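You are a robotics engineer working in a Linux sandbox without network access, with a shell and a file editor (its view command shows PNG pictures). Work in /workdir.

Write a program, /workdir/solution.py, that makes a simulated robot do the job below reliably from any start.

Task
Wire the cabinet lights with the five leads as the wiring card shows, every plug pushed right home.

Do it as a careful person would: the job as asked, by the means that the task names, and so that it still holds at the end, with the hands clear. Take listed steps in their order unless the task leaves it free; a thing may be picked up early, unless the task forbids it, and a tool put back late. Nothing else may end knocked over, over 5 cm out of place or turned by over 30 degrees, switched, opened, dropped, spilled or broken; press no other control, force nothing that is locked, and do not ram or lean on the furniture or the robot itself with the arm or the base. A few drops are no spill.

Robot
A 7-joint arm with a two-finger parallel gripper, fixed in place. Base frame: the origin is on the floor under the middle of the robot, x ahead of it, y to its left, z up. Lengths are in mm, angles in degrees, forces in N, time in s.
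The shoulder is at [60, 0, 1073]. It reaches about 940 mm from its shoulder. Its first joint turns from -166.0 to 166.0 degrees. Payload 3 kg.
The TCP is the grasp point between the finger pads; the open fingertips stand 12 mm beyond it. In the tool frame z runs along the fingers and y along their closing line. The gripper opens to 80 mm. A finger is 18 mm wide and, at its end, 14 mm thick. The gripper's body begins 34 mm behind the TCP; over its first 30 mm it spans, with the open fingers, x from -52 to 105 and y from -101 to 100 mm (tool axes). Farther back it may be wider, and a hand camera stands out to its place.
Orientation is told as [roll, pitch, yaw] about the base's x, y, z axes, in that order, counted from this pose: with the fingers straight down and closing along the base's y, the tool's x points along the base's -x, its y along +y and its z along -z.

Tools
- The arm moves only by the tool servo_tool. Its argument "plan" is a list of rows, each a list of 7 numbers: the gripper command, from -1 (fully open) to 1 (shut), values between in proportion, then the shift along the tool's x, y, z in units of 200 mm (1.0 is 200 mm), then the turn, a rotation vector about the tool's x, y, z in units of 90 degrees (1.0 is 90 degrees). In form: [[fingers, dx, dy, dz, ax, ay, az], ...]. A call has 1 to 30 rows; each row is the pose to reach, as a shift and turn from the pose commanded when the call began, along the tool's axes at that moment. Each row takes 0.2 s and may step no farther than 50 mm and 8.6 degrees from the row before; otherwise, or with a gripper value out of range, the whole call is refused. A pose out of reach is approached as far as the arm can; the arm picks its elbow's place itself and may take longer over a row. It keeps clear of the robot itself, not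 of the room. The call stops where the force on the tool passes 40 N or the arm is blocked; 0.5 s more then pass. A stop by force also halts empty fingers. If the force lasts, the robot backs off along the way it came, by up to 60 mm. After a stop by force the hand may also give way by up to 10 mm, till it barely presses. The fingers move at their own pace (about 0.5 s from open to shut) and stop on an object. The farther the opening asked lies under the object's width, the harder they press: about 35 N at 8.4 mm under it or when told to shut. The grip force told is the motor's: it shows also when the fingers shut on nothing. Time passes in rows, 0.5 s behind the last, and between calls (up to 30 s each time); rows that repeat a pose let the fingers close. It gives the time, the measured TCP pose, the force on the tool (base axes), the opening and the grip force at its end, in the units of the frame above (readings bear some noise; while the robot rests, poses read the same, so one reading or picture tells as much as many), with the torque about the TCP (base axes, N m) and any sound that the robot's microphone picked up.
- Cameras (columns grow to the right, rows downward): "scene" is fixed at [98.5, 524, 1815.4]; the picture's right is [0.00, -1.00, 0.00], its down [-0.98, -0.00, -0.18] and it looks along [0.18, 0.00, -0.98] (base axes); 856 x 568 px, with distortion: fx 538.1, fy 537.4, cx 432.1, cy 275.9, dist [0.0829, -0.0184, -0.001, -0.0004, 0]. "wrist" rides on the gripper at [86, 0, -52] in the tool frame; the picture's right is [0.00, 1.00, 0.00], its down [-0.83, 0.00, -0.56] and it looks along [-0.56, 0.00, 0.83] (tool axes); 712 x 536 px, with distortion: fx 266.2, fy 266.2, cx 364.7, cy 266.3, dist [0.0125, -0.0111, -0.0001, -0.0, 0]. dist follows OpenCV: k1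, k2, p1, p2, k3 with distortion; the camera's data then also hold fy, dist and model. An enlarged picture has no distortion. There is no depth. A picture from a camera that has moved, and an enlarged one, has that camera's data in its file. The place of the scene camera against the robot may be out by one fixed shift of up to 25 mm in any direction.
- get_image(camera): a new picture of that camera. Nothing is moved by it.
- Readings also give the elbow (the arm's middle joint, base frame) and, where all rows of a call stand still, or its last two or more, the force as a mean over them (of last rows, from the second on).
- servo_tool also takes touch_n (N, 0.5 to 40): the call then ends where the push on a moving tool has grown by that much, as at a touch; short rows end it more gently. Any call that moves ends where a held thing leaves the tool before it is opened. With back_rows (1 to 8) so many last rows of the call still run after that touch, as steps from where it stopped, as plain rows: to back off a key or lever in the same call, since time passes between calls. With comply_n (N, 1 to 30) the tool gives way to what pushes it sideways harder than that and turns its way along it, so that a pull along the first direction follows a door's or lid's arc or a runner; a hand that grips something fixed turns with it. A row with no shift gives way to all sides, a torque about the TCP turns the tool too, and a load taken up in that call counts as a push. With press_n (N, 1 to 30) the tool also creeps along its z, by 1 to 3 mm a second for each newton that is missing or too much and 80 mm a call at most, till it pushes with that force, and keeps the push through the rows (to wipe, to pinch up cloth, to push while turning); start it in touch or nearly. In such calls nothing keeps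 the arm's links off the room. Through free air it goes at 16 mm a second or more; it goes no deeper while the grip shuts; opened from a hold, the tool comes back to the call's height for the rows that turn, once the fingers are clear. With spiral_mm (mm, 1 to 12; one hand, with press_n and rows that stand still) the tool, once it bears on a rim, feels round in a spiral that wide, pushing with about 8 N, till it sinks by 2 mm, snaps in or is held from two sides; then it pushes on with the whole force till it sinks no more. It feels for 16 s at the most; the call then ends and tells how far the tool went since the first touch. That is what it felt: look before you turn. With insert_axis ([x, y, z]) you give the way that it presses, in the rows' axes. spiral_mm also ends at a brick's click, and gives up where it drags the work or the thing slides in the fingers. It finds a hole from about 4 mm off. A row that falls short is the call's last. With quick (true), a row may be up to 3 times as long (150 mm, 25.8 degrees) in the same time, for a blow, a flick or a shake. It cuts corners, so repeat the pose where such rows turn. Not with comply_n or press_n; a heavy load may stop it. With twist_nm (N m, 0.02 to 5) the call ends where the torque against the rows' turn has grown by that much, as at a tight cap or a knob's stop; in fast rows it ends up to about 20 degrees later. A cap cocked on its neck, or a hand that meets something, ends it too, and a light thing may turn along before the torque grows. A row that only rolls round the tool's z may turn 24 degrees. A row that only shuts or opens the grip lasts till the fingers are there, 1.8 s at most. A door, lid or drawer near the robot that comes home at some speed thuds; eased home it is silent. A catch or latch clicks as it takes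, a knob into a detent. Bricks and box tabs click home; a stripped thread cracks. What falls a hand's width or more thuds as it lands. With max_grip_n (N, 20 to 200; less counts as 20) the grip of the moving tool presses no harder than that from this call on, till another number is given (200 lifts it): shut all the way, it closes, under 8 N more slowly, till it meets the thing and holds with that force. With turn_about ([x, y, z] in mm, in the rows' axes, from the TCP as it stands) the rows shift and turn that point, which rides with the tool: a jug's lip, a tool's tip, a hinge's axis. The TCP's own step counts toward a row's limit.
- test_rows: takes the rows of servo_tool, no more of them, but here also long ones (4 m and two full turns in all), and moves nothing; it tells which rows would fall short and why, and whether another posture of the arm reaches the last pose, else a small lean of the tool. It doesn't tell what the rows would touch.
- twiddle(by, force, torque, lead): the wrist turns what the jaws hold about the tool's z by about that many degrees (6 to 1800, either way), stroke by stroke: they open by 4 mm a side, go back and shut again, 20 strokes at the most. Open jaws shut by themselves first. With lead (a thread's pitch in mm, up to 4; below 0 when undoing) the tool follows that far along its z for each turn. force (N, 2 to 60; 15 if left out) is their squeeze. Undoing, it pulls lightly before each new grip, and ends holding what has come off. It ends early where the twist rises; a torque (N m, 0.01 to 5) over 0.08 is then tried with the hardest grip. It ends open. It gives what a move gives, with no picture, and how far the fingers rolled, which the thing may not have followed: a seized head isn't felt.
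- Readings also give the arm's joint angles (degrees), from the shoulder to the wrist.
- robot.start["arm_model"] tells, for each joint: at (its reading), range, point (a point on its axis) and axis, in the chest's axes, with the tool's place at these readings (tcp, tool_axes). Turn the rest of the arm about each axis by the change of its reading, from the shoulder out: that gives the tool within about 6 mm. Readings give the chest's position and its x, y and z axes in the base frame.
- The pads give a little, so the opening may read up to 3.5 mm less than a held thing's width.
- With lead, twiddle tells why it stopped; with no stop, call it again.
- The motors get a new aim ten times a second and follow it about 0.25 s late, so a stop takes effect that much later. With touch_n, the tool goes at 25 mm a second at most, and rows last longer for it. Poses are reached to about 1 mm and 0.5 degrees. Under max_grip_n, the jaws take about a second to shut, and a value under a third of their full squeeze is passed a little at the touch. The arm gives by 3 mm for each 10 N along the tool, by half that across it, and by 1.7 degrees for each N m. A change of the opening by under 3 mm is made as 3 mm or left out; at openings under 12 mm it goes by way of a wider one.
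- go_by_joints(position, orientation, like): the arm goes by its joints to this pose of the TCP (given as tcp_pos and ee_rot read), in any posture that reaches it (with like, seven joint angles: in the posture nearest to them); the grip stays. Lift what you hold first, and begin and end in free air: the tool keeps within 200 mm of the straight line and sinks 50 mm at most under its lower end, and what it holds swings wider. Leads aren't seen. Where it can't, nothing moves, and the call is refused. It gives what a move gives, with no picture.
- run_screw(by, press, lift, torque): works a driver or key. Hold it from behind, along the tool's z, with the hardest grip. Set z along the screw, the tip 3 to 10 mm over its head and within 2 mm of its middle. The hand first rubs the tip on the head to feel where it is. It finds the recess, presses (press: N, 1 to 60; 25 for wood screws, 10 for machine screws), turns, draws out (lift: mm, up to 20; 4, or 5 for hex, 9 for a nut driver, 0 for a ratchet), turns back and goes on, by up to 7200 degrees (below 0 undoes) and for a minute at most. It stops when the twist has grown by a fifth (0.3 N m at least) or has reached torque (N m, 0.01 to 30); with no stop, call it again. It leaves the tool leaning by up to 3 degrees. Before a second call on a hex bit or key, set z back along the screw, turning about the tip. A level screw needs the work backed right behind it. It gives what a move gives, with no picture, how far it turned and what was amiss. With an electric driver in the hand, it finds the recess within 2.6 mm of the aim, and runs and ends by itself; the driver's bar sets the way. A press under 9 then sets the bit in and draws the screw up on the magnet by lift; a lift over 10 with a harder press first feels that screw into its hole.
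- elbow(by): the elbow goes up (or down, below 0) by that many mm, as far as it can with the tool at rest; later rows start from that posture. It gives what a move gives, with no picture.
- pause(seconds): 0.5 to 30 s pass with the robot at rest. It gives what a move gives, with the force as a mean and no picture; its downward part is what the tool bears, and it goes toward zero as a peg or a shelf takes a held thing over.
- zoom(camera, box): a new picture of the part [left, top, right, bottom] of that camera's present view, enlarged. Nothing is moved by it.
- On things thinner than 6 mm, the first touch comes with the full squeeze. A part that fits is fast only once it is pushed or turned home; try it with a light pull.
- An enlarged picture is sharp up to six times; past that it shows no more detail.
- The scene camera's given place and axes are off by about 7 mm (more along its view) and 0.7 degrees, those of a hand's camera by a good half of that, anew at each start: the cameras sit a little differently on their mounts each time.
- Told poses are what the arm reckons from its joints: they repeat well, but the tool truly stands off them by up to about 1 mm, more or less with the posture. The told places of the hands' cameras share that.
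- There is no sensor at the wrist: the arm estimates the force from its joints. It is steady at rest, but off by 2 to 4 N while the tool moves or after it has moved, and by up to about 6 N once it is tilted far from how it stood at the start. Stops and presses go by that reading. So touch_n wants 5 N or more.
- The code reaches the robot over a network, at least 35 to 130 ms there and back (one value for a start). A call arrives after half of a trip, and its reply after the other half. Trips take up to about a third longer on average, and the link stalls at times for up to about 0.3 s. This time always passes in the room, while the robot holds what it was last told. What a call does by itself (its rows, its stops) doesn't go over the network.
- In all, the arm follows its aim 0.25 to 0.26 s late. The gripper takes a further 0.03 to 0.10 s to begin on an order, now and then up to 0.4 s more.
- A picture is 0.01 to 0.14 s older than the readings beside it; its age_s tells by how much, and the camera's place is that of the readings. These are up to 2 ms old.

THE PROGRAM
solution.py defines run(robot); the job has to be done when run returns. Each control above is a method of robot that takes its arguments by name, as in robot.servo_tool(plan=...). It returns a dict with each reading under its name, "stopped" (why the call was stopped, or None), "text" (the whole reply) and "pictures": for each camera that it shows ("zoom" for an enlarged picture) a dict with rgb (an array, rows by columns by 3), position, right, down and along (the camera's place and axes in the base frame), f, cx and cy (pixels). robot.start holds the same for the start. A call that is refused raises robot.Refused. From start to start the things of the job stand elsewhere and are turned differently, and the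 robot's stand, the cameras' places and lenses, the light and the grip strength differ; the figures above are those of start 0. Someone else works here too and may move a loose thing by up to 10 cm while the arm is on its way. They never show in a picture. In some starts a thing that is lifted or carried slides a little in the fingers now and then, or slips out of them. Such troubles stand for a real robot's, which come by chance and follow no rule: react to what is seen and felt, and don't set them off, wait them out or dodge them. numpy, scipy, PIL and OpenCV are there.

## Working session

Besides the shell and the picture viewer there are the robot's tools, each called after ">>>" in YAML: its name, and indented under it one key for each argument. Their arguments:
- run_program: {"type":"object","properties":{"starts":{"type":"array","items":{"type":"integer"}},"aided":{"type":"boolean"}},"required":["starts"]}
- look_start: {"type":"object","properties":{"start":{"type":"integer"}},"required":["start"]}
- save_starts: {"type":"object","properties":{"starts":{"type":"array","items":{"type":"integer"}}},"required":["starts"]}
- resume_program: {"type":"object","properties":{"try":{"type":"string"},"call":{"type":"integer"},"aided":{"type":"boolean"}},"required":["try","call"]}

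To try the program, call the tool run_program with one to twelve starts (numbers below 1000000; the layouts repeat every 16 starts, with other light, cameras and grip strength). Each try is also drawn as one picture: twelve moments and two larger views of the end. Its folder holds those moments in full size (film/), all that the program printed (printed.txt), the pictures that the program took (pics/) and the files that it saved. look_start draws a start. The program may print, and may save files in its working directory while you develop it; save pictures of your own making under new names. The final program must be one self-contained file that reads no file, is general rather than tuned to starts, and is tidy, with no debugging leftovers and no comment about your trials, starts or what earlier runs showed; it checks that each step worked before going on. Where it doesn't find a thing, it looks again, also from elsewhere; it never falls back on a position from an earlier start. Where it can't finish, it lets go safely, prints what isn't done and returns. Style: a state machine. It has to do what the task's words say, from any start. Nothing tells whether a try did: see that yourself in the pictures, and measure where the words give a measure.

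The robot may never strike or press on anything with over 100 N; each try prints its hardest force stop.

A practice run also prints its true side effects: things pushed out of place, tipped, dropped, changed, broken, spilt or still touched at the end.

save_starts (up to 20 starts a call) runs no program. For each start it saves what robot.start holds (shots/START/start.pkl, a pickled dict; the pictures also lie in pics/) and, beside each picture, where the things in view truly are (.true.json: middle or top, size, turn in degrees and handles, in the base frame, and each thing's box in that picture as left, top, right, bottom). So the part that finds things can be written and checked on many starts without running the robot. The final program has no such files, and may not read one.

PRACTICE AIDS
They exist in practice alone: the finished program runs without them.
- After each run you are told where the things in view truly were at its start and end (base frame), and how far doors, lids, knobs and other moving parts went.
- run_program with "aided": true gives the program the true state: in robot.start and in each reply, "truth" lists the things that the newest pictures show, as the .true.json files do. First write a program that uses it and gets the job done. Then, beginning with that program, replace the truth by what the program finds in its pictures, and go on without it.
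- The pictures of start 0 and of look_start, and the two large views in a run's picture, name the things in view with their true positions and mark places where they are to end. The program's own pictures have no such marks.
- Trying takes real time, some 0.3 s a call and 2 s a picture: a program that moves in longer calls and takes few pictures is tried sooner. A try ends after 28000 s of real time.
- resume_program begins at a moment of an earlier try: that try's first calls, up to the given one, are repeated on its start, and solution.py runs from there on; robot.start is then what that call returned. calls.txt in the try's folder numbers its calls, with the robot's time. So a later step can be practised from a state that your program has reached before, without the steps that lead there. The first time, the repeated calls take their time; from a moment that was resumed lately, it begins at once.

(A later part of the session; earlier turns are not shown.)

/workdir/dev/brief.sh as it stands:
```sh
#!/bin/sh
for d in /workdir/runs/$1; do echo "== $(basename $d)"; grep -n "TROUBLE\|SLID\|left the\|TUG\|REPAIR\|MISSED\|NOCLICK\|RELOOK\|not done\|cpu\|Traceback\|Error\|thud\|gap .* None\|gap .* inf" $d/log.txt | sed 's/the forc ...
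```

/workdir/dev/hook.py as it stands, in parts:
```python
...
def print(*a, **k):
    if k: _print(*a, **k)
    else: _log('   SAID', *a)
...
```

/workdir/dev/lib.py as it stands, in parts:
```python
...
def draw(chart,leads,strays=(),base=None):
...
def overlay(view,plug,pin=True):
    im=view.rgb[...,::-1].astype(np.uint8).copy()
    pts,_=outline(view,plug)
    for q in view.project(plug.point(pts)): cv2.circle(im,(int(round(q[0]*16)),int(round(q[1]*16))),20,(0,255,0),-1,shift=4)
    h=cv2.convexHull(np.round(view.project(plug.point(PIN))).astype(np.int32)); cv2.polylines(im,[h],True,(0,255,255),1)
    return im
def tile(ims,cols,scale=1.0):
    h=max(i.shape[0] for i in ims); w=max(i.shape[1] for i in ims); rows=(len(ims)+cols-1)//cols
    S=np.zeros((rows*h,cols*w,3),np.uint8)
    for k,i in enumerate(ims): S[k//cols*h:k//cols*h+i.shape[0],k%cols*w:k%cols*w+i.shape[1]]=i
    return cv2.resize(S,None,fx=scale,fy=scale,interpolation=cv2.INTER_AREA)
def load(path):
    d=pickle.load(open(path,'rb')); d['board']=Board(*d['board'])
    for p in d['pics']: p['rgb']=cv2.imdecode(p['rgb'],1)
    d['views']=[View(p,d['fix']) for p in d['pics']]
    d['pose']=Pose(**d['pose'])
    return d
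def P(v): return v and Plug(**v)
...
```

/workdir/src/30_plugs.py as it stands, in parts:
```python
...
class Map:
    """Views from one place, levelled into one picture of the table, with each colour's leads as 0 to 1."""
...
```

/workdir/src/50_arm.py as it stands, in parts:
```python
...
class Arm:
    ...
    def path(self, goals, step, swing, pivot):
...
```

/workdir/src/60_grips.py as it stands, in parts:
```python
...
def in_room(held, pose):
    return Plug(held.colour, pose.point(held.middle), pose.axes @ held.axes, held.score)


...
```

```bash
cd /workdir && dev/brief.sh '012_start*' 200 30; cat dev/surv.py; cat dev/lib.py
```

```text
== 012_start1
21: depth 1.2 False F [-1.5, -0.5, -0.8] MISSED 
140: depth 0.8 False F [0.1, 0.5, -0.9] MISSED 
== 012_start10
67: depth 0.5 False F [-0.8, -1.2, 1.4] MISSED 
== 012_start11
66: depth 1.2 False F [1.8, -0.5, 3.8] MISSED 
115: held [-1.2, 0.0, 8.6] tip[-24.2, 0.0, 8.8] rot[0.0, 0.0, 0.0] s1.00 seen [0.9, 0.1, 6.3] tip[-22.0, -0.0, 8.7] rot[-0.0, 6.0, -0.0] s0.92 SLID
122: depth 4.3 False F [-0.4, 0.8, 0.9] MISSED NOCLICK
== 012_start12
10: TUG white [[482.0, -159.0, 0.0], [542.0, -159.0, -50.0]] c1.9
218: held [-1.0, 0.0, 9.1] tip[-24.0, 0.0, 9.1] rot[0.0, -0.0, 0.0] s1.00 seen [-1.2, -0.2, 10.2] tip[-24.2, -0.0, 11.2] rot[0.0, 2.0, 0.0] s1.00 SLID
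== 012_start15
10: TUG white [[527.0, -234.0, 0.0], [587.0, -204.0, 0.0]] c1.7
109: TUG blue [[145.0, -132.0, 0.0], [55.0, -132.0, 0.0]] c3.5
117: TUG blue [[106.0, -87.0, 0.0], [46.0, -87.0, 50.0]] c3.4
125: TUG blue [[98.0, -67.0, 0.0], [8.0, -97.0, 0.0]] c3.0
== 012_start9
21: depth 0.2 False F [-0.4, -1.1, 0.3] MISSED 
40: TUG white [[419.0, -107.0, 0.0], [419.0, -137.0, 0.0]] c1.2
72: TUG white [[611.0, -45.0, 0.0], [521.0, -195.0, 0.0]] c3.8
110: held [-1.1, 0.0, 10.4] tip[-24.1, 0.0, 9.1] rot[0.0, -3.0, 0.0] s0.93 seen [-1.1, -0.0, 11.2] tip[-24.1, -0.1, 10.9] rot[0.0, -1.0, -0.0] s1.00 SLID
"""surv.py run_dir [i,j,..|all] [scale] [plain] : the surveys of a run as one sheet"""
from lib import *
d=glob.glob('/workdir/runs/'+sys.argv[1])[0]
fs=sorted(glob.glob(d+'/*_survey.pkl'))
if len(sys.argv)>2 and sys.argv[2]!='all': fs=[fs[int(k)] for k in sys.argv[2].split(',')]
scale=float(sys.argv[3]) if len(sys.argv)>3 else 0.62
ims=[]
for f in fs:
    s=load(f); ch=Map(s['views'][:2],s['board'],(-250,-310),(800,80),1.0)
    im=draw(ch,leads_of(s)) if len(sys.argv)<5 else draw(ch,[])
    im=im[30:370].copy()
    cv2.putText(im,str(s['n']),(5,30),0,1,(0,255,255),2); ims.append(im)
cv2.imwrite('/workdir/dev/a.png',tile(ims,3 if scale<0.7 else 2 if scale<1 else 1,scale))
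import sys, json, glob, pickle, os, time
exec(''.join(open(f).read() for f in sorted(glob.glob('/workdir/src/[1-8]*.py'))))
def loadpic(path):
    path=path.replace('.png','').replace('.json','')
    d=json.load(open(path+'.json')); d['rgb']=cv2.imread(path+'.png')[...,::-1].copy()
    return d
def draw(chart,leads,strays=(),base=None):
    im=np.clip(chart.view.rgb if base is None else base,0,255).astype(np.uint8)[...,::-1].copy()
    cols=[(0,255,0),(0,200,255),(255,0,255),(255,255,0),(0,0,255),(255,128,0)]
    for k,l in enumerate(leads):
        c=cols[k%6]
        if l.cable is not None: cv2.polylines(im,[np.round(chart.view.project(l.cable)).astype(np.int32)],False,c,1)
        for p in l.plugs:
            a,b=np.round(chart.view.project(p.point([[0,0,0],[30,0,0]]))).astype(int)
            cv2.arrowedLine(im,tuple(a),tuple(b),c,1,tipLength=0.25)
        if l.cable is not None: cv2.putText(im,'%d/%d'%(l.cost,3*len(l.cable)),tuple(np.round(chart.view.project(l.cable[len(l.cable)//2])).astype(int)),0,0.4,c,1)
    for p in strays:
        a,b=np.round(chart.view.project(p.point([[0,0,0],[30,0,0]]))).astype(int)
        cv2.arrowedLine(im,tuple(a),tuple(b),(0,0,0),2,tipLength=0.25)
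    return im
def overlay(view,plug,pin=True):
    im=view.rgb[...,::-1].astype(np.uint8).copy()
    pts,_=outline(view,plug)
    for q in view.project(plug.point(pts)): cv2.circle(im,(int(round(q[0]*16)),int(round(q[1]*16))),20,(0,255,0),-1,shift=4)
    h=cv2.convexHull(np.round(view.project(plug.point(PIN))).astype(np.int32)); cv2.polylines(im,[h],True,(0,255,255),1)
    return im
def tile(ims,cols,scale=1.0):
    h=max(i.shape[0] for i in ims); w=max(i.shape[1] for i in ims); rows=(len(ims)+cols-1)//cols
    S=np.zeros((rows*h,cols*w,3),np.uint8)
    for k,i in enumerate(ims): S[k//cols*h:k//cols*h+i.shape[0],k%cols*w:k%cols*w+i.shape[1]]=i
    return cv2.resize(S,None,fx=scale,fy=scale,interpolation=cv2.INTER_AREA)
def load(path):
    d=pickle.load(open(path,'rb')); d['board']=Board(*d['board'])
    for p in d['pics']: p['rgb']=cv2.imdecode(p['rgb'],1)
    d['views']=[View(p,d['fix']) for p in d['pics']]
    d['pose']=Pose(**d['pose'])
    return d
def P(v): return v and Plug(**v)
def leads_of(s): return [Lead([P(p) for p in pl],c,k) for pl,c,k in s['leads']]
```

```bash
cd /workdir && python - <<'E'
import pickle,glob,cv2,numpy as np
rows=[]
for s in (1,9,10,11,12,15):
    f=sorted(glob.glob(f'runs/012_start{s}/*_survey.pkl'))[-1]
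    d=pickle.load(open(f,'rb'))
    ims=[cv2.imdecode(p['rgb'],1)[...,::-1] for p in d['pics'][:2]]
    print(s,f,[i.shape for i in ims])
E
cd dev && sed -n 1,200p ../src/40_leads.py
```

```text
1 runs/012_start1/0247_survey.pkl [(539, 712, 3), (539, 712, 3)]
9 runs/012_start9/0267_survey.pkl [(539, 712, 3), (539, 712, 3)]
10 runs/012_start10/0247_survey.pkl [(539, 712, 3), (539, 712, 3)]
11 runs/012_start11/0247_survey.pkl [(539, 712, 3), (539, 712, 3)]
12 runs/012_start12/0250_survey.pkl [(539, 712, 3), (539, 712, 3)]
15 runs/012_start15/0285_survey.pkl [(539, 712, 3), (539, 712, 3)]


# -------------------------------------------------------------------------------------- leads

CABLE_LENGTH = {'red': 172.0, 'blue': 172.0, 'white': 318.0}
STRIDE = 3.0  # between the points of a cable
CLEAR = 25.0  # a way that costs less is surely a cable's
LOST = 90.0   # a way that costs this much is not


def crossings(lines):
    """For each line of points, which of its pieces cross which later ones."""
    start, piece = lines[:, :-1], np.diff(lines, axis=1)

    def side(points):
        offset = points[:, None] - start[:, :, None]
        return piece[:, :, None, 0] * offset[..., 1] - piece[:, :, None, 1] * offset[..., 0]

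    straddles = side(start) * side(start + piece) < -1e-6
    return np.triu(straddles & straddles.transpose(0, 2, 1), 2)


def uncrossed(way):
    """Where the two legs of a loop meet at a slight angle, they are taken to touch rather than to cross."""
    found = np.argwhere(crossings(way[None])[0])
    if len(found) % 2:
        i, j = found[0]
        if unit(way[i + 1] - way[i]) @ unit(way[j + 1] - way[j]) < -0.6:
            return np.vstack([way[:i + 1], way[j:i:-1], way[j + 1:]])
    return way


class Lead:
    """Two plugs and the cable from the first to the second."""

    def __init__(self, plugs, cable, cost):
        self.plugs, self.cable, self.cost = plugs, cable, cost
        self.colour = plugs[0].colour

    @classmethod
    def on_map(cls, chart, plugs, pixels, cost):
        """The cable lies on the table, but for where it hangs from a seated plug."""
        if not any(plug.socket for plug in plugs):
            pixels = uncrossed(pixels)
        along = STRIDE * np.arange(len(pixels))
        raised = np.max([ramp(way, 130, 15) * bool(plug.socket) for plug, way in zip(plugs, (along, along[::-1]))], axis=0)
        return cls(plugs, chart.place(pixels, chart.board.table + 2.0 - raised * (TABLE_Z + 2.0)), cost)

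    @property
    def loose(self):
        return [plug for plug in self.plugs if plug.socket is None]

    def other(self, plug):
        return self.plugs[plug is self.plugs[0]]

    def cable_from(self, plug):
        return self.cable if plug is self.plugs[0] else self.cable[::-1]


def trace(chart, gaps, start, ends):
    """Follows the cable from a plug's tail. For each end: the cost and the pixels; under None, the best way of all."""
    length = CABLE_LENGTH[start.colour]

    def tail_of(plug):
        tail, beyond = chart.view.project(plug.point([TAIL, 1.2 * TAIL]))
        return tail, math.atan2(*(beyond - tail)[::-1])

    tails = [tail_of(plug) for plug in ends]
    tail, angle = tail_of(start)
    offsets = np.array(list(itertools.product((-3.0, 0.0, 3.0), repeat=2))) / chart.step
    points, angles, costs = tail + offsets, np.full(9, angle), 0.2 * (offsets ** 2).sum(1) * chart.step ** 2 / 9
    bends = np.radians([-45, -30, -20, -13, -8, -4, 0, 4, 8, 13, 20, 30, 45])
    bend_costs = 0.9 * np.log1p((bends / np.radians(20)) ** 2)
    history, best = [], {}
    for count in range(1, int(1.25 * length / STRIDE)):
        parents = np.repeat(np.arange(len(points)), len(bends))
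        angles = angles[parents] + np.tile(bends, len(points))
        costs = costs[parents] + np.tile(bend_costs, len(points))
        points = points[parents] + np.c_[np.cos(angles), np.sin(angles)] * STRIDE / chart.step
        costs = costs + ndimage.map_coordinates(gaps, points.T[::-1], order=1, cval=1.0)
        order = np.argsort(costs)
        cells = (np.round(points[order] * chart.step / 1.5).astype(np.int64) @ [1, 4096]) * 64 + np.round(angles[order] / 0.2).astype(int) % 32
        keep = order[np.sort(np.unique(cells, return_index=True)[1])[:700]]
        points, angles, costs = points[keep], angles[keep], costs[keep]
        history.append((points, parents[keep]))
        stretch = count * STRIDE / length - 1
        for k, (tail, angle) in enumerate(tails):
            total = (costs + ((points - tail) ** 2).sum(1) * chart.step ** 2 / 8 + 3 * (1 + np.cos(angles - angle))
                     + (stretch / (0.04 if stretch > 0 else 0.07)) ** 2)
            if total.min() < best.get(k, (math.inf,))[0]:
                best[k] = (float(total.min()), count, int(total.argmin()))
        if stretch < -0.1:
            best[None] = (float(costs[0]), count, 0)
    ways = {}
    for k, (cost, count, index) in best.items():
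        way = []
        for points, parents in history[count - 1::-1]:
            way.append(points[index])
            index = parents[index]
        ways[k] = (cost, np.array(way[::-1]))
    return ways


def pairings(items):
    """Every way to split the items into pairs, with one left over if their number is odd."""
    if len(items) < 2:
        yield []
        return
    if len(items) % 2:
        for item in items:
            yield from pairings([other for other in items if other != item])
        return
    for other in items[1:]:
        for rest in pairings([item for item in items[1:] if item != other]):
            yield [(items[0], other)] + rest


def likely_pair(a, b, earlier):
    """By how much two plugs are taken for one lead's because they were so before."""
    if a.socket and b.socket == mate(a.socket):
        return 45.0
    return 8.0 * any(a.same_as(p) and b.same_as(q) for lead in earlier for p, q in (lead.plugs, lead.plugs[::-1]))


def link_plugs(chart, gaps, groups, earlier, whole):
    """The leads among plugs of one colour; a group holds one plug's readings. whole tells that no plug is missing."""
    leads = []
    plugs = [(k, plug, 25 * (options[0].score - plug.score)) for k, options in enumerate(groups)
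             for plug in options if plug.score > options[0].score - 0.25]
    # Leads that lie as before come first, and are then taken out so that no other way follows their cables.
    for (k, a, _), (j, b, _) in itertools.combinations(plugs, 2):
        if k != j and likely_pair(a, b, earlier) and {k, j} <= {entry[0] for entry in plugs}:
            cost, pixels = trace(chart, gaps, a, [b])[0]
            if cost < CLEAR:
                leads.append(Lead.on_map(chart, (a, b), pixels, cost))
                plugs = [entry for entry in plugs if entry[0] not in (k, j)]
                line = cv2.polylines(np.zeros(gaps.shape, np.uint8), [np.round(pixels).astype(np.int32)], False, 1, round(6 / chart.step))
                gaps = np.maximum(gaps, 0.7 * line)
    links, open_ends = {}, {}
    for k, plug, doubt in plugs:
        ends = [entry for entry in plugs if entry[0] != k]
        ways = trace(chart, gaps, plug, [entry[1] for entry in ends])
        open_ends.setdefault(k, ways[None][1])
        for index, (j, other, their_doubt) in enumerate(ends):
            lead = Lead.on_map(chart, (plug, other), ways[index][1], ways[index][0] + doubt + their_doubt)
            links.setdefault((min(k, j), max(k, j)), []).append((min(lead.cost, LOST) - likely_pair(plug, other, earlier), lead))
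    links = {pair: min(options, key=lambda option: option[0]) for pair, options in links.items()}
    for pair in min(pairings(list(open_ends)), key=lambda pairs: sum(links[pair][0] for pair in pairs)):
        cost, lead = links[pair]
        ends = [groups[k][0] for k in pair]
        if lead.cost >= LOST:
            halves = [open_ends[k][:round(CABLE_LENGTH[lead.colour] / STRIDE / 2)] for k in pair]
            lead = Lead.on_map(chart, ends, np.vstack([halves[0], halves[1][::-1]]), LOST - 1.0)
        if cost < LOST or (whole and len(links) == 1 and min(plug.score for plug in ends) > 0.6):
            leads.append(lead)
            for k in pair:
                del open_ends[k]
    for k, pixels in open_ends.items():
        before, end = chart.place(pixels[[-4, -1]], chart.board.table + BODY_HALF[2])
        axes = frame(heading(end - before))
        leads.append(Lead.on_map(chart, (groups[k][0], Plug(groups[k][0].colour, end - axes @ TAIL, axes)), pixels, LOST))
    return leads


def find_leads(chart, seated, earlier):
    """The leads that the map shows. Where a cable leads to no plug, one with a score of 0 stands in."""
    counts, readings = collections.Counter(colour for colour, *_ in WIRING), {}
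    for colour, count in counts.items():
        mine = [plug for plug in seated if plug.colour == colour]
        missing = 2 * count - len(mine)
        loose = sorted(chart.plugs(colour, seated, missing + 2) if missing else [], key=lambda pair: -pair[0].score)
        readings[colour] = [[plug] for plug in mine] + loose[:missing]
    bodies = np.zeros(chart.hidden.shape, bool)
    for options in itertools.chain(*readings.values()):
        bodies |= chart.shape_of(options[0], (BODY,))
    leads = []
    for colour, groups in readings.items():
        others = np.max([lead for name, lead in chart.leads.items() if name != colour], axis=0)
        cables = np.maximum(chart.leads[colour], 0.8 * chart.ridges * (colour == 'white'))
        gaps = 1.6 * (1 - np.clip(cv2.GaussianBlur(cables, (0, 0), 0.8 / chart.step) / 0.85, 0, 1))
        gaps = np.where(chart.hidden | bodies, 0.6, np.minimum(gaps, 1.6 - cv2.dilate(others, np.ones((3, 3)))))
        leads += link_plugs(chart, gaps, groups, earlier, len(groups) == 2 * counts[colour])
    return leads
```

```bash
cd /workdir/dev && cat > ends.py <<'E'
"""ends.py 'glob' : the last survey of each run"""
from lib import *
ims=[]
for d in sorted(glob.glob('/workdir/runs/'+sys.argv[1]),key=lambda s:int(s.split('start')[1])):
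    f=sorted(glob.glob(d+'/*_survey.pkl'))[-1]
    s=load(f); ch=Map(s['views'][:2],s['board'],(-110,-250),(650,70),1.0)
    im=draw(ch,[])
    cv2.putText(im,d.split('/')[-1],(5,im.shape[0]-10),0,0.7,(0,255,255),2); ims.append(im)
cv2.imwrite('/workdir/dev/a.png',tile(ims,2,float(sys.argv[2]) if len(sys.argv)>2 else 1.0))
E
python ends.py '012_*'
```

```text
(no output)
```

View /workdir/dev/a.png

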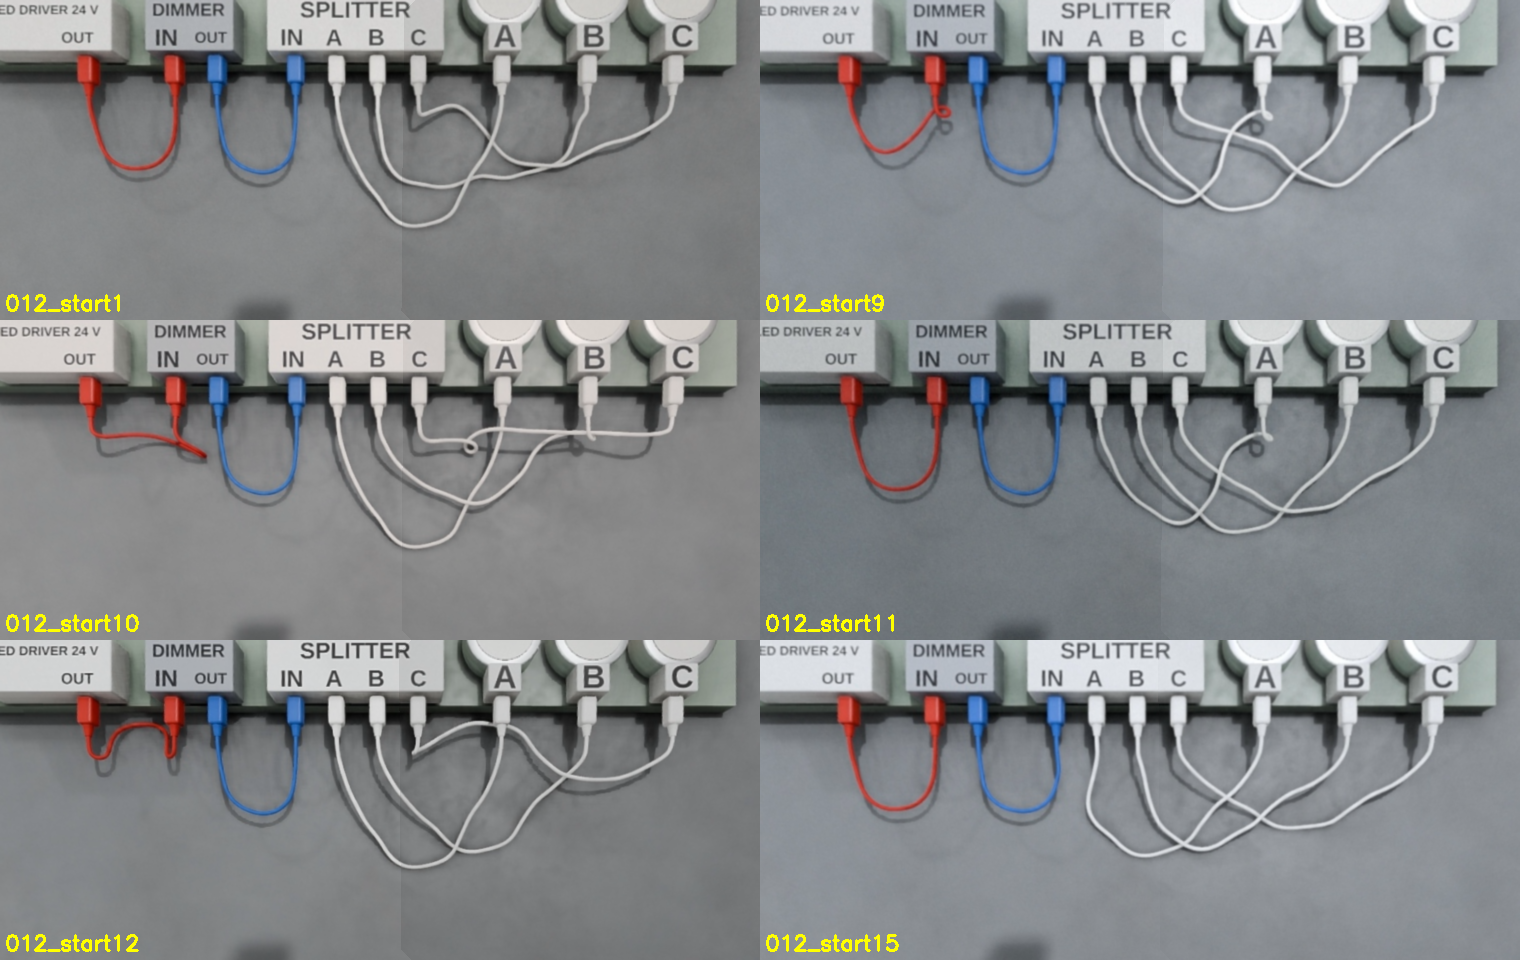

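```bash
cd /workdir && sed -n 105,140p runs/012_start11/log.txt | cut -c1-230; grep -n "gap" runs/012_start12/log.txt | tail -10 | tr '\n' ';'; grep -n "gap" runs/012_start10/log.txt | tail -10 | tr '\n' ';'; cd dev; python - <<'E'
from lib import *
ims=[]
f=sorted(glob.glob('/workdir/runs/012_start12/*_inspect.pkl'))[-1]
ims.append(load(f)['views'][0].rgb[...,::-1])
f=sorted(glob.glob('/workdir/runs/012_start10/*_inspect.pkl'))[0]
ims.append(load(f)['views'][0].rgb[...,::-1])
for f in sorted(glob.glob('/workdir/runs/012_start11/*_align.pkl')):
    n=int(os.path.basename(f)[:4])
    if 110<n<135:
        s=load(f); print(f); ims.append(overlay(s['views'][0],in_room(P(s['held']),s['pose'])))
cv2.imwrite('a.png',tile(ims,2,0.8))
E
```

```text
   lead c4 L174 b[131.6, -136.4, -26.0] h26 d0 s0.85 | b[154.4, -189.8, -26.0] h26 d0 s0.84
   lead c4 L312 w[210.8, -59.2, -26.0] h0 d0 s0.88 | w[209.8, -117.6, -26.0] h0 d0 s0.88
#110 t=214 choose
   step w[210.8, -59.2, -26.0] h0 d0 s0.88 -> splitter A [[371.0, -115.0, 0.5]] c11.7
#110 t=214 approach
   plug w[210.6, -59.4, -25.7] h-0 d0 s1.00
#115 t=226 pick
   width 13.1 yaw -45 lean [0.0, 0.0, 0.0]
#118 t=230 carry
#119 t=248 align
   held [-1.2, 0.0, 8.6] tip[-24.2, 0.0, 8.8] rot[0.0, 0.0, 0.0] s1.00 seen [0.9, 0.1, 6.3] tip[-22.0, -0.0, 8.7] rot[-0.0, 6.0, -0.0] s0.92 SLID
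   width 13.2 F [1.0, 0.0, 2.4] roll 0 hole [0.2, 0.0, -0.0]
#120 t=248 enter
      #122 stopped=stopped in row 8: touch heard=None F=[-0.5, 0.3, 1.1] w=13.1
   depth 2.2 False F [-0.6, -0.1, 1.1]  
#122 t=252 push
      #123 stopped=stopped in row 9: touch heard=None F=[-0.4, -0.4, 2.4] w=13.1
   depth 4.3 False F [-0.4, 0.8, 0.9] MISSED NOCLICK
#125 t=259 back_out
#127 t=262 align
   held [0.9, 0.1, 6.3] tip[-22.0, -0.0, 8.7] rot[-0.0, 6.0, -0.0] s0.92 seen [0.9, 0.0, 6.6] tip[-22.0, -0.2, 8.0] rot[-0.0, 4.0, -1.0] s0.93
   width 13.1 F [2.8, 2.4, 0.0] roll 0 hole [-0.2, -0.0, 0.1]
#128 t=262 enter
      #130 stopped=stopped in row 8: touch heard=None F=[1.0, 0.0, 1.0] w=13.1
   depth 3.4 False F [0.7, 0.7, 1.0]  
#130 t=266 push
      #131 stopped=stopped in row 11: touch heard=snap F=[-0.4, -0.8, 3.5] w=13.1
   depth 8.0 True F [-0.3, -0.4, 4.1]  
#132 t=270 release
   gap splitter A 1.3
#135 t=273 survey
   lead c3 L168 r[-89.0, -193.8, -26.0] h34 d0 s0.89 | r[-118.7, -144.3, -26.0] h34 d0 s0.87
   lead c4 L174 b[132.6, -136.4, -26.0] h22 d0 s0.87 | b[155.4, -189.8, -26.0] h22 d0 s0.84
   lead c6 L315 w[274.1, -222.5, -26.0] h-45 d0 s0.89 | w[231.0, -13.0, 0.0] h90 d-0 s1.00 [splitter A]
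#140 t=278 choose
   step w[274.1, -222.5, -26.0] h-45 d0 s0.89 -> light A [] c0.0
226:   gap driver OUT -0.5;230:   gap dimmer OUT -0.7;231:   gap dimmer IN -0.5;234:   gap splitter B -0.2;235:   gap splitter A -0.0;236:   gap splitter IN -0.6;239:   gap splitter C 0.1;240:   gap light A -0.2;243:   gap light B 0.1;244:   gap light C -0.1;229:   gap dimmer IN -0.6;230:   gap driver OUT -0.5;233:   gap dimmer OUT -0.7;234:   gap splitter IN -1.0;237:   gap splitter A -0.3;238:   gap splitter C -0.5;239:   gap splitter B -0.1;242:   gap light A -0.0;243:   gap light B -0.1;246:   gap light C -0.1;/workdir/runs/012_start11/0120_align.pkl
/workdir/runs/012_start11/0128_align.pkl
```

View /workdir/dev/a.png

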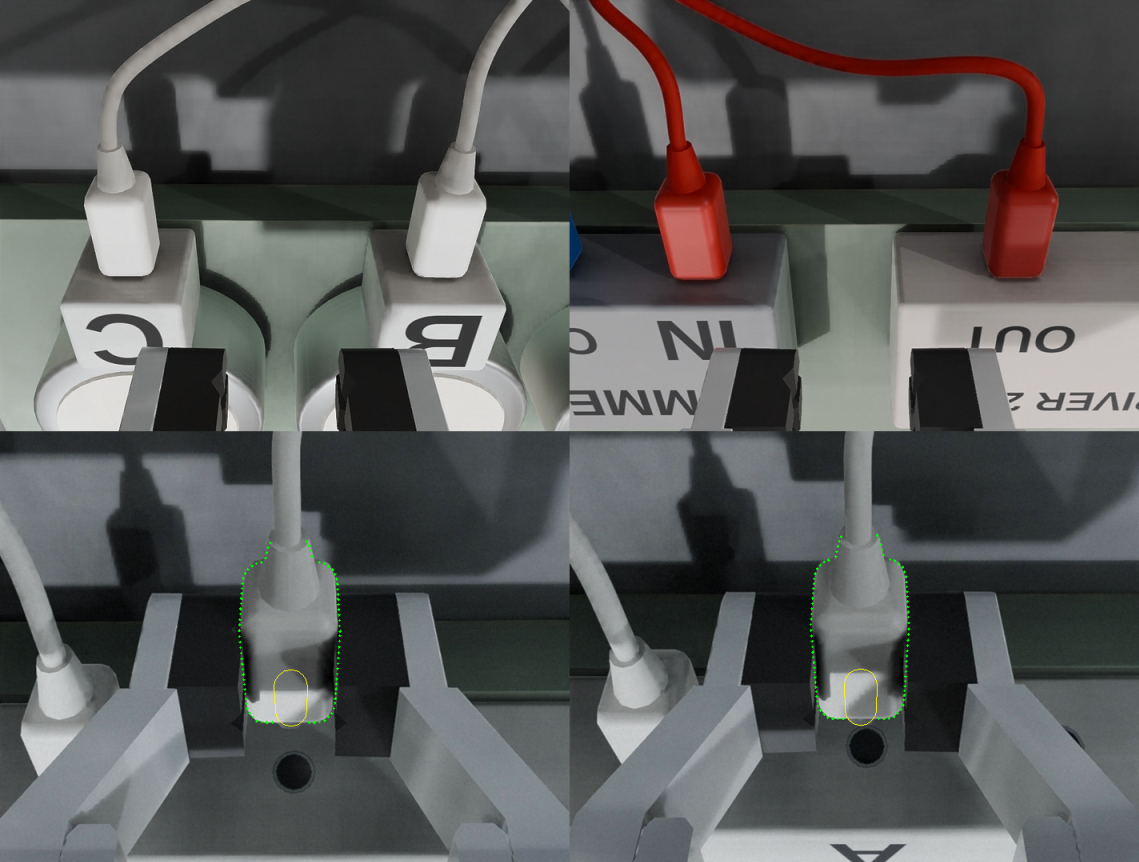

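```bash
cd /workdir && cat > dev/heldstat.py <<'E'
import re,glob,sys,numpy as np
rows=[]
for f in sorted(glob.glob('/workdir/runs/'+sys.argv[1]+'/log.txt')):
    L=open(f).read().split('\n'); cur=None
    for i,l in enumerate(L):
        m=re.match(r'\s+held \[(.*?)\] tip\[(.*?)\] rot\[(.*?)\] s(\S+) seen \[(.*?)\] tip\[(.*?)\] rot\[(.*?)\] s(\S+)',l)
        if l.endswith(' pick'): cur=dict(f=f.split('/')[-2],line=i,fits=[],miss=0)
        if m and cur is not None:
            g=[np.array(eval('['+x+']')) if ',' in x else float(x) for x in m.groups()]
            cur['fits'].append(g)
        if 'MISSED' in l and cur: cur['miss']+=1
        m=re.match(r'\s+depth (\S+) True',l)
        if m and cur and cur['fits']: cur['depth']=float(m.group(1))
        if l.endswith(' release') and cur and cur['fits']: rows.append(cur); cur=None
print(len(rows))
d=np.array([r['fits'][0][5]-r['fits'][0][1] for r in rows]); 
print('seen-held tip mean',d.mean(0).round(2),'sd',d.std(0).round(2))
ok=[r for r in rows if 'depth' in r]
dep=np.array([r['depth'] for r in ok]); dx=np.array([r['fits'][-1][5][0]-r['fits'][0][1][0] for r in ok])
print('depth by seen',dep.mean().round(2),dep.std().round(2),' by pick',(dep+dx).mean().round(2),(dep+dx).std().round(2))
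for r in rows:
    g=r['fits'][0]; dd=g[5]-g[1]
    if r['miss'] or abs(dd).max()>1.3 or g[7]<0.85:
        print(r['f'],r['line'],'miss',r['miss'],'| d',[(x[5]-g[1]).round(1).tolist() for x in r['fits']],'rot',g[2][1],[x[6][1] for x in r['fits']],'s',[x[7] for x in r['fits']],'depth',r.get('depth'))
E
python dev/heldstat.py '01[12]_*'; sed -n '/^class Edges/,$p' src/30_plugs.py
```

```text
123
seen-held tip mean [-0.06  0.03 -0.16] sd [0.39 0.11 0.49]
depth by seen 10.65 0.81  by pick 10.62 0.6
011_start1 36 miss 1 | d [[0.1, 0.1, -0.1], [0.0, 0.2, -0.2]] rot 0.0 [np.float64(-0.0), np.float64(-1.0)] s [0.95, 0.99] depth 9.9
011_start1 91 miss 1 | d [[0.2, 0.0, -0.4], [0.2, 0.1, -0.5]] rot 0.0 [np.float64(-1.0), np.float64(-1.0)] s [0.96, 1.0] depth 10.0
011_start1 266 miss 1 | d [[0.5, -0.1, 0.1], [0.4, -0.1, 0.0]] rot 8.0 [np.float64(7.0), np.float64(7.0)] s [0.95, 0.92] depth 9.7
011_start1 461 miss 1 | d [[-0.1, 0.1, 0.1], [0.0, 0.2, 0.0]] rot -1.0 [np.float64(-1.0), np.float64(-1.0)] s [1.0, 1.0] depth 9.8
011_start2 12 miss 1 | d [[0.0, 0.0, 0.1], [0.0, 0.0, -0.3]] rot 0.0 [np.float64(0.0), np.float64(-1.0)] s [0.87, 0.85] depth 11.1
011_start2 218 miss 0 | d [[-0.1, -0.0, 1.3]] rot -3.0 [np.float64(-1.0)] s [1.0] depth 12.0
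011_start3 12 miss 1 | d [[0.0, 0.1, -0.2], [0.1, 0.2, -0.5]] rot 0.0 [np.float64(0.0), np.float64(-0.0)] s [0.98, 0.99] depth 10.2
011_start3 87 miss 1 | d [[0.0, 0.1, -0.2], [-0.1, 0.1, -0.4]] rot 0.0 [np.float64(-1.0), np.float64(-1.0)] s [1.0, 1.0] depth 10.5
011_start5 12 miss 0 | d [[0.1, 0.2, 0.2]] rot 1.0 [np.float64(0.0)] s [0.83] depth 10.2
011_start5 59 miss 0 | d [[-0.1, 0.1, 1.3]] rot -1.0 [np.float64(0.0)] s [0.94] depth 9.9
011_start5 81 miss 1 | d [[0.1, 0.0, 0.0], [0.2, 0.1, 0.0]] rot 0.0 [np.float64(-0.0), np.float64(0.0)] s [1.0, 0.97] depth 10.1
011_start5 131 miss 1 | d [[0.0, 0.2, 0.4], [-0.2, 0.3, 0.5]] rot 0.0 [np.float64(0.0), np.float64(0.0)] s [0.83, 0.8] depth 9.6
011_start5 219 miss 0 | d [[-0.6, 0.1, -1.4]] rot -1.0 [np.float64(-2.0)] s [1.0] depth 10.7
011_start6 57 miss 0 | d [[-0.1, 0.2, 0.3]] rot 1.0 [np.float64(2.0)] s [0.81] depth 10.3
011_start6 201 miss 1 | d [[0.1, 0.2, -0.4], [0.2, 0.2, -0.8]] rot 1.0 [np.float64(0.0), np.float64(-0.0)] s [1.0, 1.0] depth 9.6
011_start9 12 miss 1 | d [[0.2, -0.1, -0.2], [0.4, -0.2, -0.3]] rot -1.0 [np.float64(-1.0), np.float64(-1.0)] s [1.0, 1.0] depth 10.9
011_start9 44 miss 1 | d [[-0.1, -0.1, -0.1], [-0.3, -0.1, -0.2]] rot 1.0 [np.float64(0.0), np.float64(-0.0)] s [0.88, 0.96] depth 10.5
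011_start9 73 miss 0 | d [[0.1, -0.1, 0.0]] rot 0.0 [np.float64(0.0)] s [0.81] depth 10.5
011_start9 199 miss 1 | d [[0.3, -0.1, 0.1], [0.9, -0.1, -0.2]] rot -7.0 [np.float64(-8.0), np.float64(-9.0)] s [0.96, 0.92] depth 9.4
011_start9 272 miss 1 | d [[-0.2, 0.0, -0.3], [2.2, -0.2, -3.1]] rot -1.0 [np.float64(-1.0), np.float64(-5.0)] s [0.91, 0.97] depth 8.2
012_start1 12 miss 1 | d [[0.8, 0.0, -1.5], [1.1, 0.1, -1.7]] rot -1.0 [np.float64(-4.0), np.float64(-4.0)] s [0.99, 0.97] depth 9.8
012_start1 131 miss 1 | d [[0.0, -0.1, -0.2], [0.0, -0.1, -0.3]] rot 0.0 [np.float64(-0.0), np.float64(-1.0)] s [1.0, 0.99] depth 9.8
012_start10 58 miss 1 | d [[0.2, 0.1, -0.2], [0.2, 0.1, -0.4]] rot 1.0 [np.float64(0.0), np.float64(0.0)] s [1.0, 1.0] depth 9.9
012_start11 57 miss 1 | d [[0.0, 0.0, -0.5], [0.0, -0.0, -0.5]] rot -0.0 [np.float64(-1.0), np.float64(-1.0)] s [0.92, 0.98] depth 10.5
012_start11 110 miss 1 | d [[2.2, -0.0, -0.1], [2.2, -0.2, -0.8]] rot 0.0 [np.float64(6.0), np.float64(4.0)] s [0.92, 0.93] depth 8.0
012_start12 213 miss 0 | d [[-0.2, -0.0, 2.1]] rot -0.0 [np.float64(2.0)] s [1.0] depth 11.4
012_start9 12 miss 1 | d [[0.0, -0.1, -0.5], [0.2, -0.1, -0.9]] rot -1.0 [np.float64(-1.0), np.float64(-2.0)] s [0.99, 1.0] depth 10.3
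012_start9 105 miss 0 | d [[0.0, -0.1, 1.8]] rot -3.0 [np.float64(-1.0)] s [1.0] depth 10.0
class Edges:
    """The slopes of one colour's strength in a view. Shaded, a white plug may be darker than the table at its tail."""

    def __init__(self, view, colour, near, shaded=False):
        self.view = view
        self.reversed = 0.7 if shaded and colour == 'white' else 0.0
        self.scale = view.mm_per_pixel(near)
        image = strength(cv2.GaussianBlur(view.rgb.astype(np.float32), (0, 0), max(0.7, 0.12 / self.scale)), colour)
        self.image = image.astype(np.float32)
        self.full = 0.16 if colour != 'white' else 0.1 if shaded else 0.2

    def drop(self, pixels, normals, across=0.35):
        """How much the strength drops outward over these pixels; 1 is a clear edge."""
        half = normals * max(across / self.scale, 1.2)
        inner, outer = (cv2.remap(self.image, *np.moveaxis((pixels + side * half).astype(np.float32), -1, 0),
                                  cv2.INTER_LINEAR, borderMode=cv2.BORDER_REPLICATE) for side in (-1, 1))
        return (inner - outer) / self.full * self.view.inside(pixels, 3)

    def find(self, pixels, normals, reach):
        """For each pixel the best edge along its normal: how many mm out, and how clear it is."""
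        offsets = np.linspace(-reach, reach, 61)
        drops = self.drop(pixels[:, None] + normals[:, None] * (offsets / self.scale)[:, None], normals[:, None])
        clear = np.maximum(drops, -self.reversed * (normals[:, 1:] < 0.5) * drops)
        best = np.argmax(clear / (1 + 0.35 * clear) * np.exp(-0.7 * (offsets / reach) ** 2), axis=1)
        return offsets[best], np.minimum(clear[np.arange(len(best)), best], 1)


def fit_plug(edges, plug, spread, reaches, shown=None):
    """Moves a plug until its outline lies on the edges in the views.

    spread tells how far it may be off: mm along its axes and degrees about them. shown picks the
    outline's points that nothing hides. The score is the share of the outline that lies on an edge.
    """
    x = np.zeros(6)
    spread = np.array(spread, float)
    for reach in reaches:
        now = plug.moved(x[:3], x[3:])
        slopes, misses, weights = [], [], []
        for edge in edges:
            points, normals = outline(edge.view, now)
            keep = edge.view.inside(edge.view.project(now.point(points)), 3)
            if shown is not None:
                keep &= shown(now.point(points))
            if keep.sum() < 8:
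                continue
            points, normals = points[keep], normals[keep]
            pixels = edge.view.project(now.point(points))
            miss, clear = edge.find(pixels, normals, reach)
            nudged = [plug.moved(*np.split(x + 0.05 * change, 2)).point(points) for change in np.eye(6)]
            slopes.append(((edge.view.project(np.array(nudged)) - pixels) * normals).sum(2).T * edge.scale / 0.05)
            misses.append(miss)
            weights.append(clear)
        if not slopes:
            return Plug(plug.colour, plug.middle, plug.axes, 0.0)
        slopes, misses, weights = np.concatenate(slopes), np.concatenate(misses), np.concatenate(weights)
        change = np.zeros(6)
        for _ in range(6):
            left = misses - slopes @ change
            trust = weights / (1 + (left / (0.22 * reach)) ** 2) ** 2 / 0.3 ** 2
            change = np.linalg.solve((slopes.T * trust) @ slopes + np.diag(spread ** -2),
                                     (slopes.T * trust) @ misses - x / spread ** 2)
        x += change
    fitted = plug.moved(x[:3], x[3:])
    fitted.score = float(np.mean(weights * (abs(misses - slopes @ change) < 0.35)))
    return fitted


class Map:
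    """Views from one place, levelled into one picture of the table, with each colour's leads as 0 to 1."""

    def __init__(self, views, board, low, high, step):
        self.board, self.step = board, step
        xs, ys = np.arange(low[0], high[0], step), np.arange(high[1], low[1], -step)
        grid = plane_grid(board.world([0, 0, TABLE_Z + 2.0]), board.axes[:, 0], board.axes[:, 1], xs, ys)
        eye = board.local(views[0].eye)
        rgb = np.zeros(grid.shape, np.float32)
        self.view = View(dict(rgb=rgb, position=views[0].eye, right=board.axes[:, 0], down=-board.axes[:, 1], along=-UP,
                              f=(views[0].eye[2] - grid[0, 0, 2]) / step,
                              cx=(eye[0] - low[0]) / step, cy=(high[1] - eye[1]) / step))
        covered = np.zeros(grid.shape[:2], np.uint8)
        for box in [BOARD_BOX] + MODULE_BOXES:
            paint(covered, self.view.project(board.world(box_corners(box))))
        covered = ndimage.binary_dilation(covered, iterations=max(1, round(1.5 / step)))
        self.leads = {colour: np.zeros(covered.shape, np.float32) for colour in ('red', 'blue', 'white')}
        self.ridges = np.zeros(covered.shape, np.float32)
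        depth = np.zeros(covered.shape)
        for view in views:
            colours, seen = view.resample(grid)
            seen &= ~self._behind_fingers(view, grid)
            inward = ndimage.distance_transform_edt(np.pad(seen, 1))[1:-1, 1:-1]
            use, depth = inward > depth, np.maximum(inward, depth)
            if not (seen & ~covered).any():
                continue
            colours = cv2.GaussianBlur(colours, (0, 0), 0.6)
            rgb[use] = colours[use]
            above = {colour: self._above_table(strength(colours, colour), seen & ~covered) for colour in self.leads}
            for colour in ('red', 'blue'):
                self.leads[colour][use] = np.clip((above[colour] - 0.06) / 0.2, 0, 1)[use]
            self.leads['white'][use] = np.clip((above['white'] - 0.03) / 0.22, 0, 1)[use]
            thin = cv2.morphologyEx(above['white'], cv2.MORPH_TOPHAT, disc(4.0 / step))
            self.ridges[use] = np.clip((thin - 0.06) / 0.22, 0, 1)[use]
        self.hidden = covered | (depth == 0)
        for image in (self.leads['white'], self.ridges):
            image *= 1 - np.maximum(self.leads['red'], self.leads['blue'])
        for image in (*self.leads.values(), self.ridges):
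            image[self.hidden] = 0

    @staticmethod
    def _behind_fingers(view, grid):
        c = (grid - view.eye) @ view.axes.T
        return c[..., 1] > 0.30 * c[..., 2]

    def _above_table(self, image, table):
        """The image less its local median over the open table."""
        skip = max(1, round(2.0 / self.step))
        coarse, known = image[::skip, ::skip], table[::skip, ::skip]
        middle = float(np.median(image[table]))
        coarse = np.clip((coarse - middle) * 128 + 128.5, 0, 255).astype(np.uint8)
        rough = cv2.medianBlur(np.where(known, coarse, 128).astype(np.uint8), 27)
        nearest = ndimage.distance_transform_edt(~known, return_distances=False, return_indices=True)
        ground = cv2.medianBlur(np.where(known, coarse, rough[tuple(nearest)]), 27).astype(np.float32)
        return image - middle - (cv2.resize(ground, image.shape[::-1], interpolation=cv2.INTER_LINEAR) - 128) / 128

    def place(self, pixels, height):
        rays = self.view.rays(pixels)
        return self.view.eye + rays * ((height - self.view.eye[2]) / rays[..., 2])[..., None]

    def shape_of(self, plug, parts=(BODY, SLEEVE, PIN)):
        mask = np.zeros(self.hidden.shape, np.uint8)
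        for part in parts:
            paint(mask, self.view.project(plug.point(part)))
        return mask > 0

    def shows(self, plug):
        """Whether the map has the plug's colour where the plug should be, or can't tell."""
        shape = self.shape_of(plug, (BODY, SLEEVE)) & ~self.hidden
        return not shape.any() or self.leads[plug.colour][shape].mean() > 0.4

    def _template(self, plug, centre, half):
        """What the map should show of a plug about the pixel centre, and how much each pixel counts."""
        def drawn(*parts):
            mask = np.zeros((6 * half + 3,) * 2, np.uint8)
            for part in parts:
                paint(mask, (self.view.project(plug.point(part)) - centre + half) * 3 + 1, 255)
            return cv2.resize(mask, (2 * half + 1,) * 2, interpolation=cv2.INTER_AREA).astype(np.float32) / 255

        solid, pin = drawn(BODY, SLEEVE, STUB), drawn(PIN)
        body = drawn(BODY)
        near = ndimage.distance_transform_edt(np.maximum(drawn(BODY, SLEEVE), pin) < 0.5) * self.step < 4.0
        weight = (near | (solid > 0.5)) * (1.6 - 0.9 * body) * np.where(solid > 0.1, 1.0, 0.6)
        if plug.colour == 'white':
            solid = np.maximum(solid, 0.35 * pin)
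        return solid, (weight / weight.sum()).astype(np.float32)

    def _match(self, colour, seed, yaws):
        """For each heading, the plug near the pixel seed that fits the map best."""
        half, slack = round(44 / self.step), round(10 / self.step)
        size = 2 * (half + slack) + 1
        image = cv2.getRectSubPix(self.leads[colour], (size, size), seed)
        shown = cv2.getRectSubPix((~self.hidden).astype(np.float32), (size, size), seed)
        height = self.board.table + BODY_HALF[2]
        centre = np.array(seed)
        plugs = []
        for yaw in yaws:
            wanted, weight = self._template(Plug(colour, self.place(centre, height), frame(yaw)), centre, half)

            def total(values, kernel):
                return cv2.matchTemplate(values, kernel, cv2.TM_CCORR)

            misfit = (total(image * image, weight) - 2 * total(image, weight * wanted)
                      + total(shown, weight * wanted ** 2) + 0.25 * total(1 - shown, weight))
            row, col = np.unravel_index(misfit.argmin(), misfit.shape)
            plugs.append(Plug(colour, self.place(centre + [col - slack, row - slack], height), frame(yaw),
                              1 - float(misfit[row, col]) / 0.3))
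        return plugs

    def plugs(self, colour, known=(), most=8):
        """The plugs lying about, each as its two best readings: one for either way round."""
        mask = self.leads[colour] > 0.5
        for plug in known:
            mask &= ~ndimage.binary_dilation(self.shape_of(plug), iterations=round(2 / self.step))
        mask = ndimage.binary_closing(mask, iterations=max(1, round(1 / self.step)))
        found = []
        for _ in range(most + 6):
            depth = ndimage.distance_transform_edt(mask) * self.step
            if depth.max() < 4.5 or len(found) == most:
                break
            row, col = np.unravel_index(cv2.GaussianBlur(depth, (0, 0), 1.5 / self.step).argmax(), depth.shape)
            seed = (float(col), float(row))
            best = max(self._match(colour, seed, range(0, 360, 15)), key=lambda plug: plug.score)
            seed = tuple(self.view.project(best.middle))
            pair = sorted((max(self._match(colour, seed, best.yaw + flip + np.arange(-12, 13, 4)), key=lambda plug: plug.score)
                           for flip in (0, 180)), key=lambda plug: -plug.score)
            shape = self.shape_of(pair[0], (BODY,))
            if pair[0].score > 0.35 and (mask & shape).sum() > 0.5 * shape.sum():
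                found.append(pair)
                mask &= ~ndimage.binary_dilation(self.shape_of(pair[0]), iterations=max(1, round(1 / self.step)))
            mask[np.hypot(*np.ogrid[-row:mask.shape[0] - row, -col:mask.shape[1] - col]) * self.step < 5] = False
        return found
```

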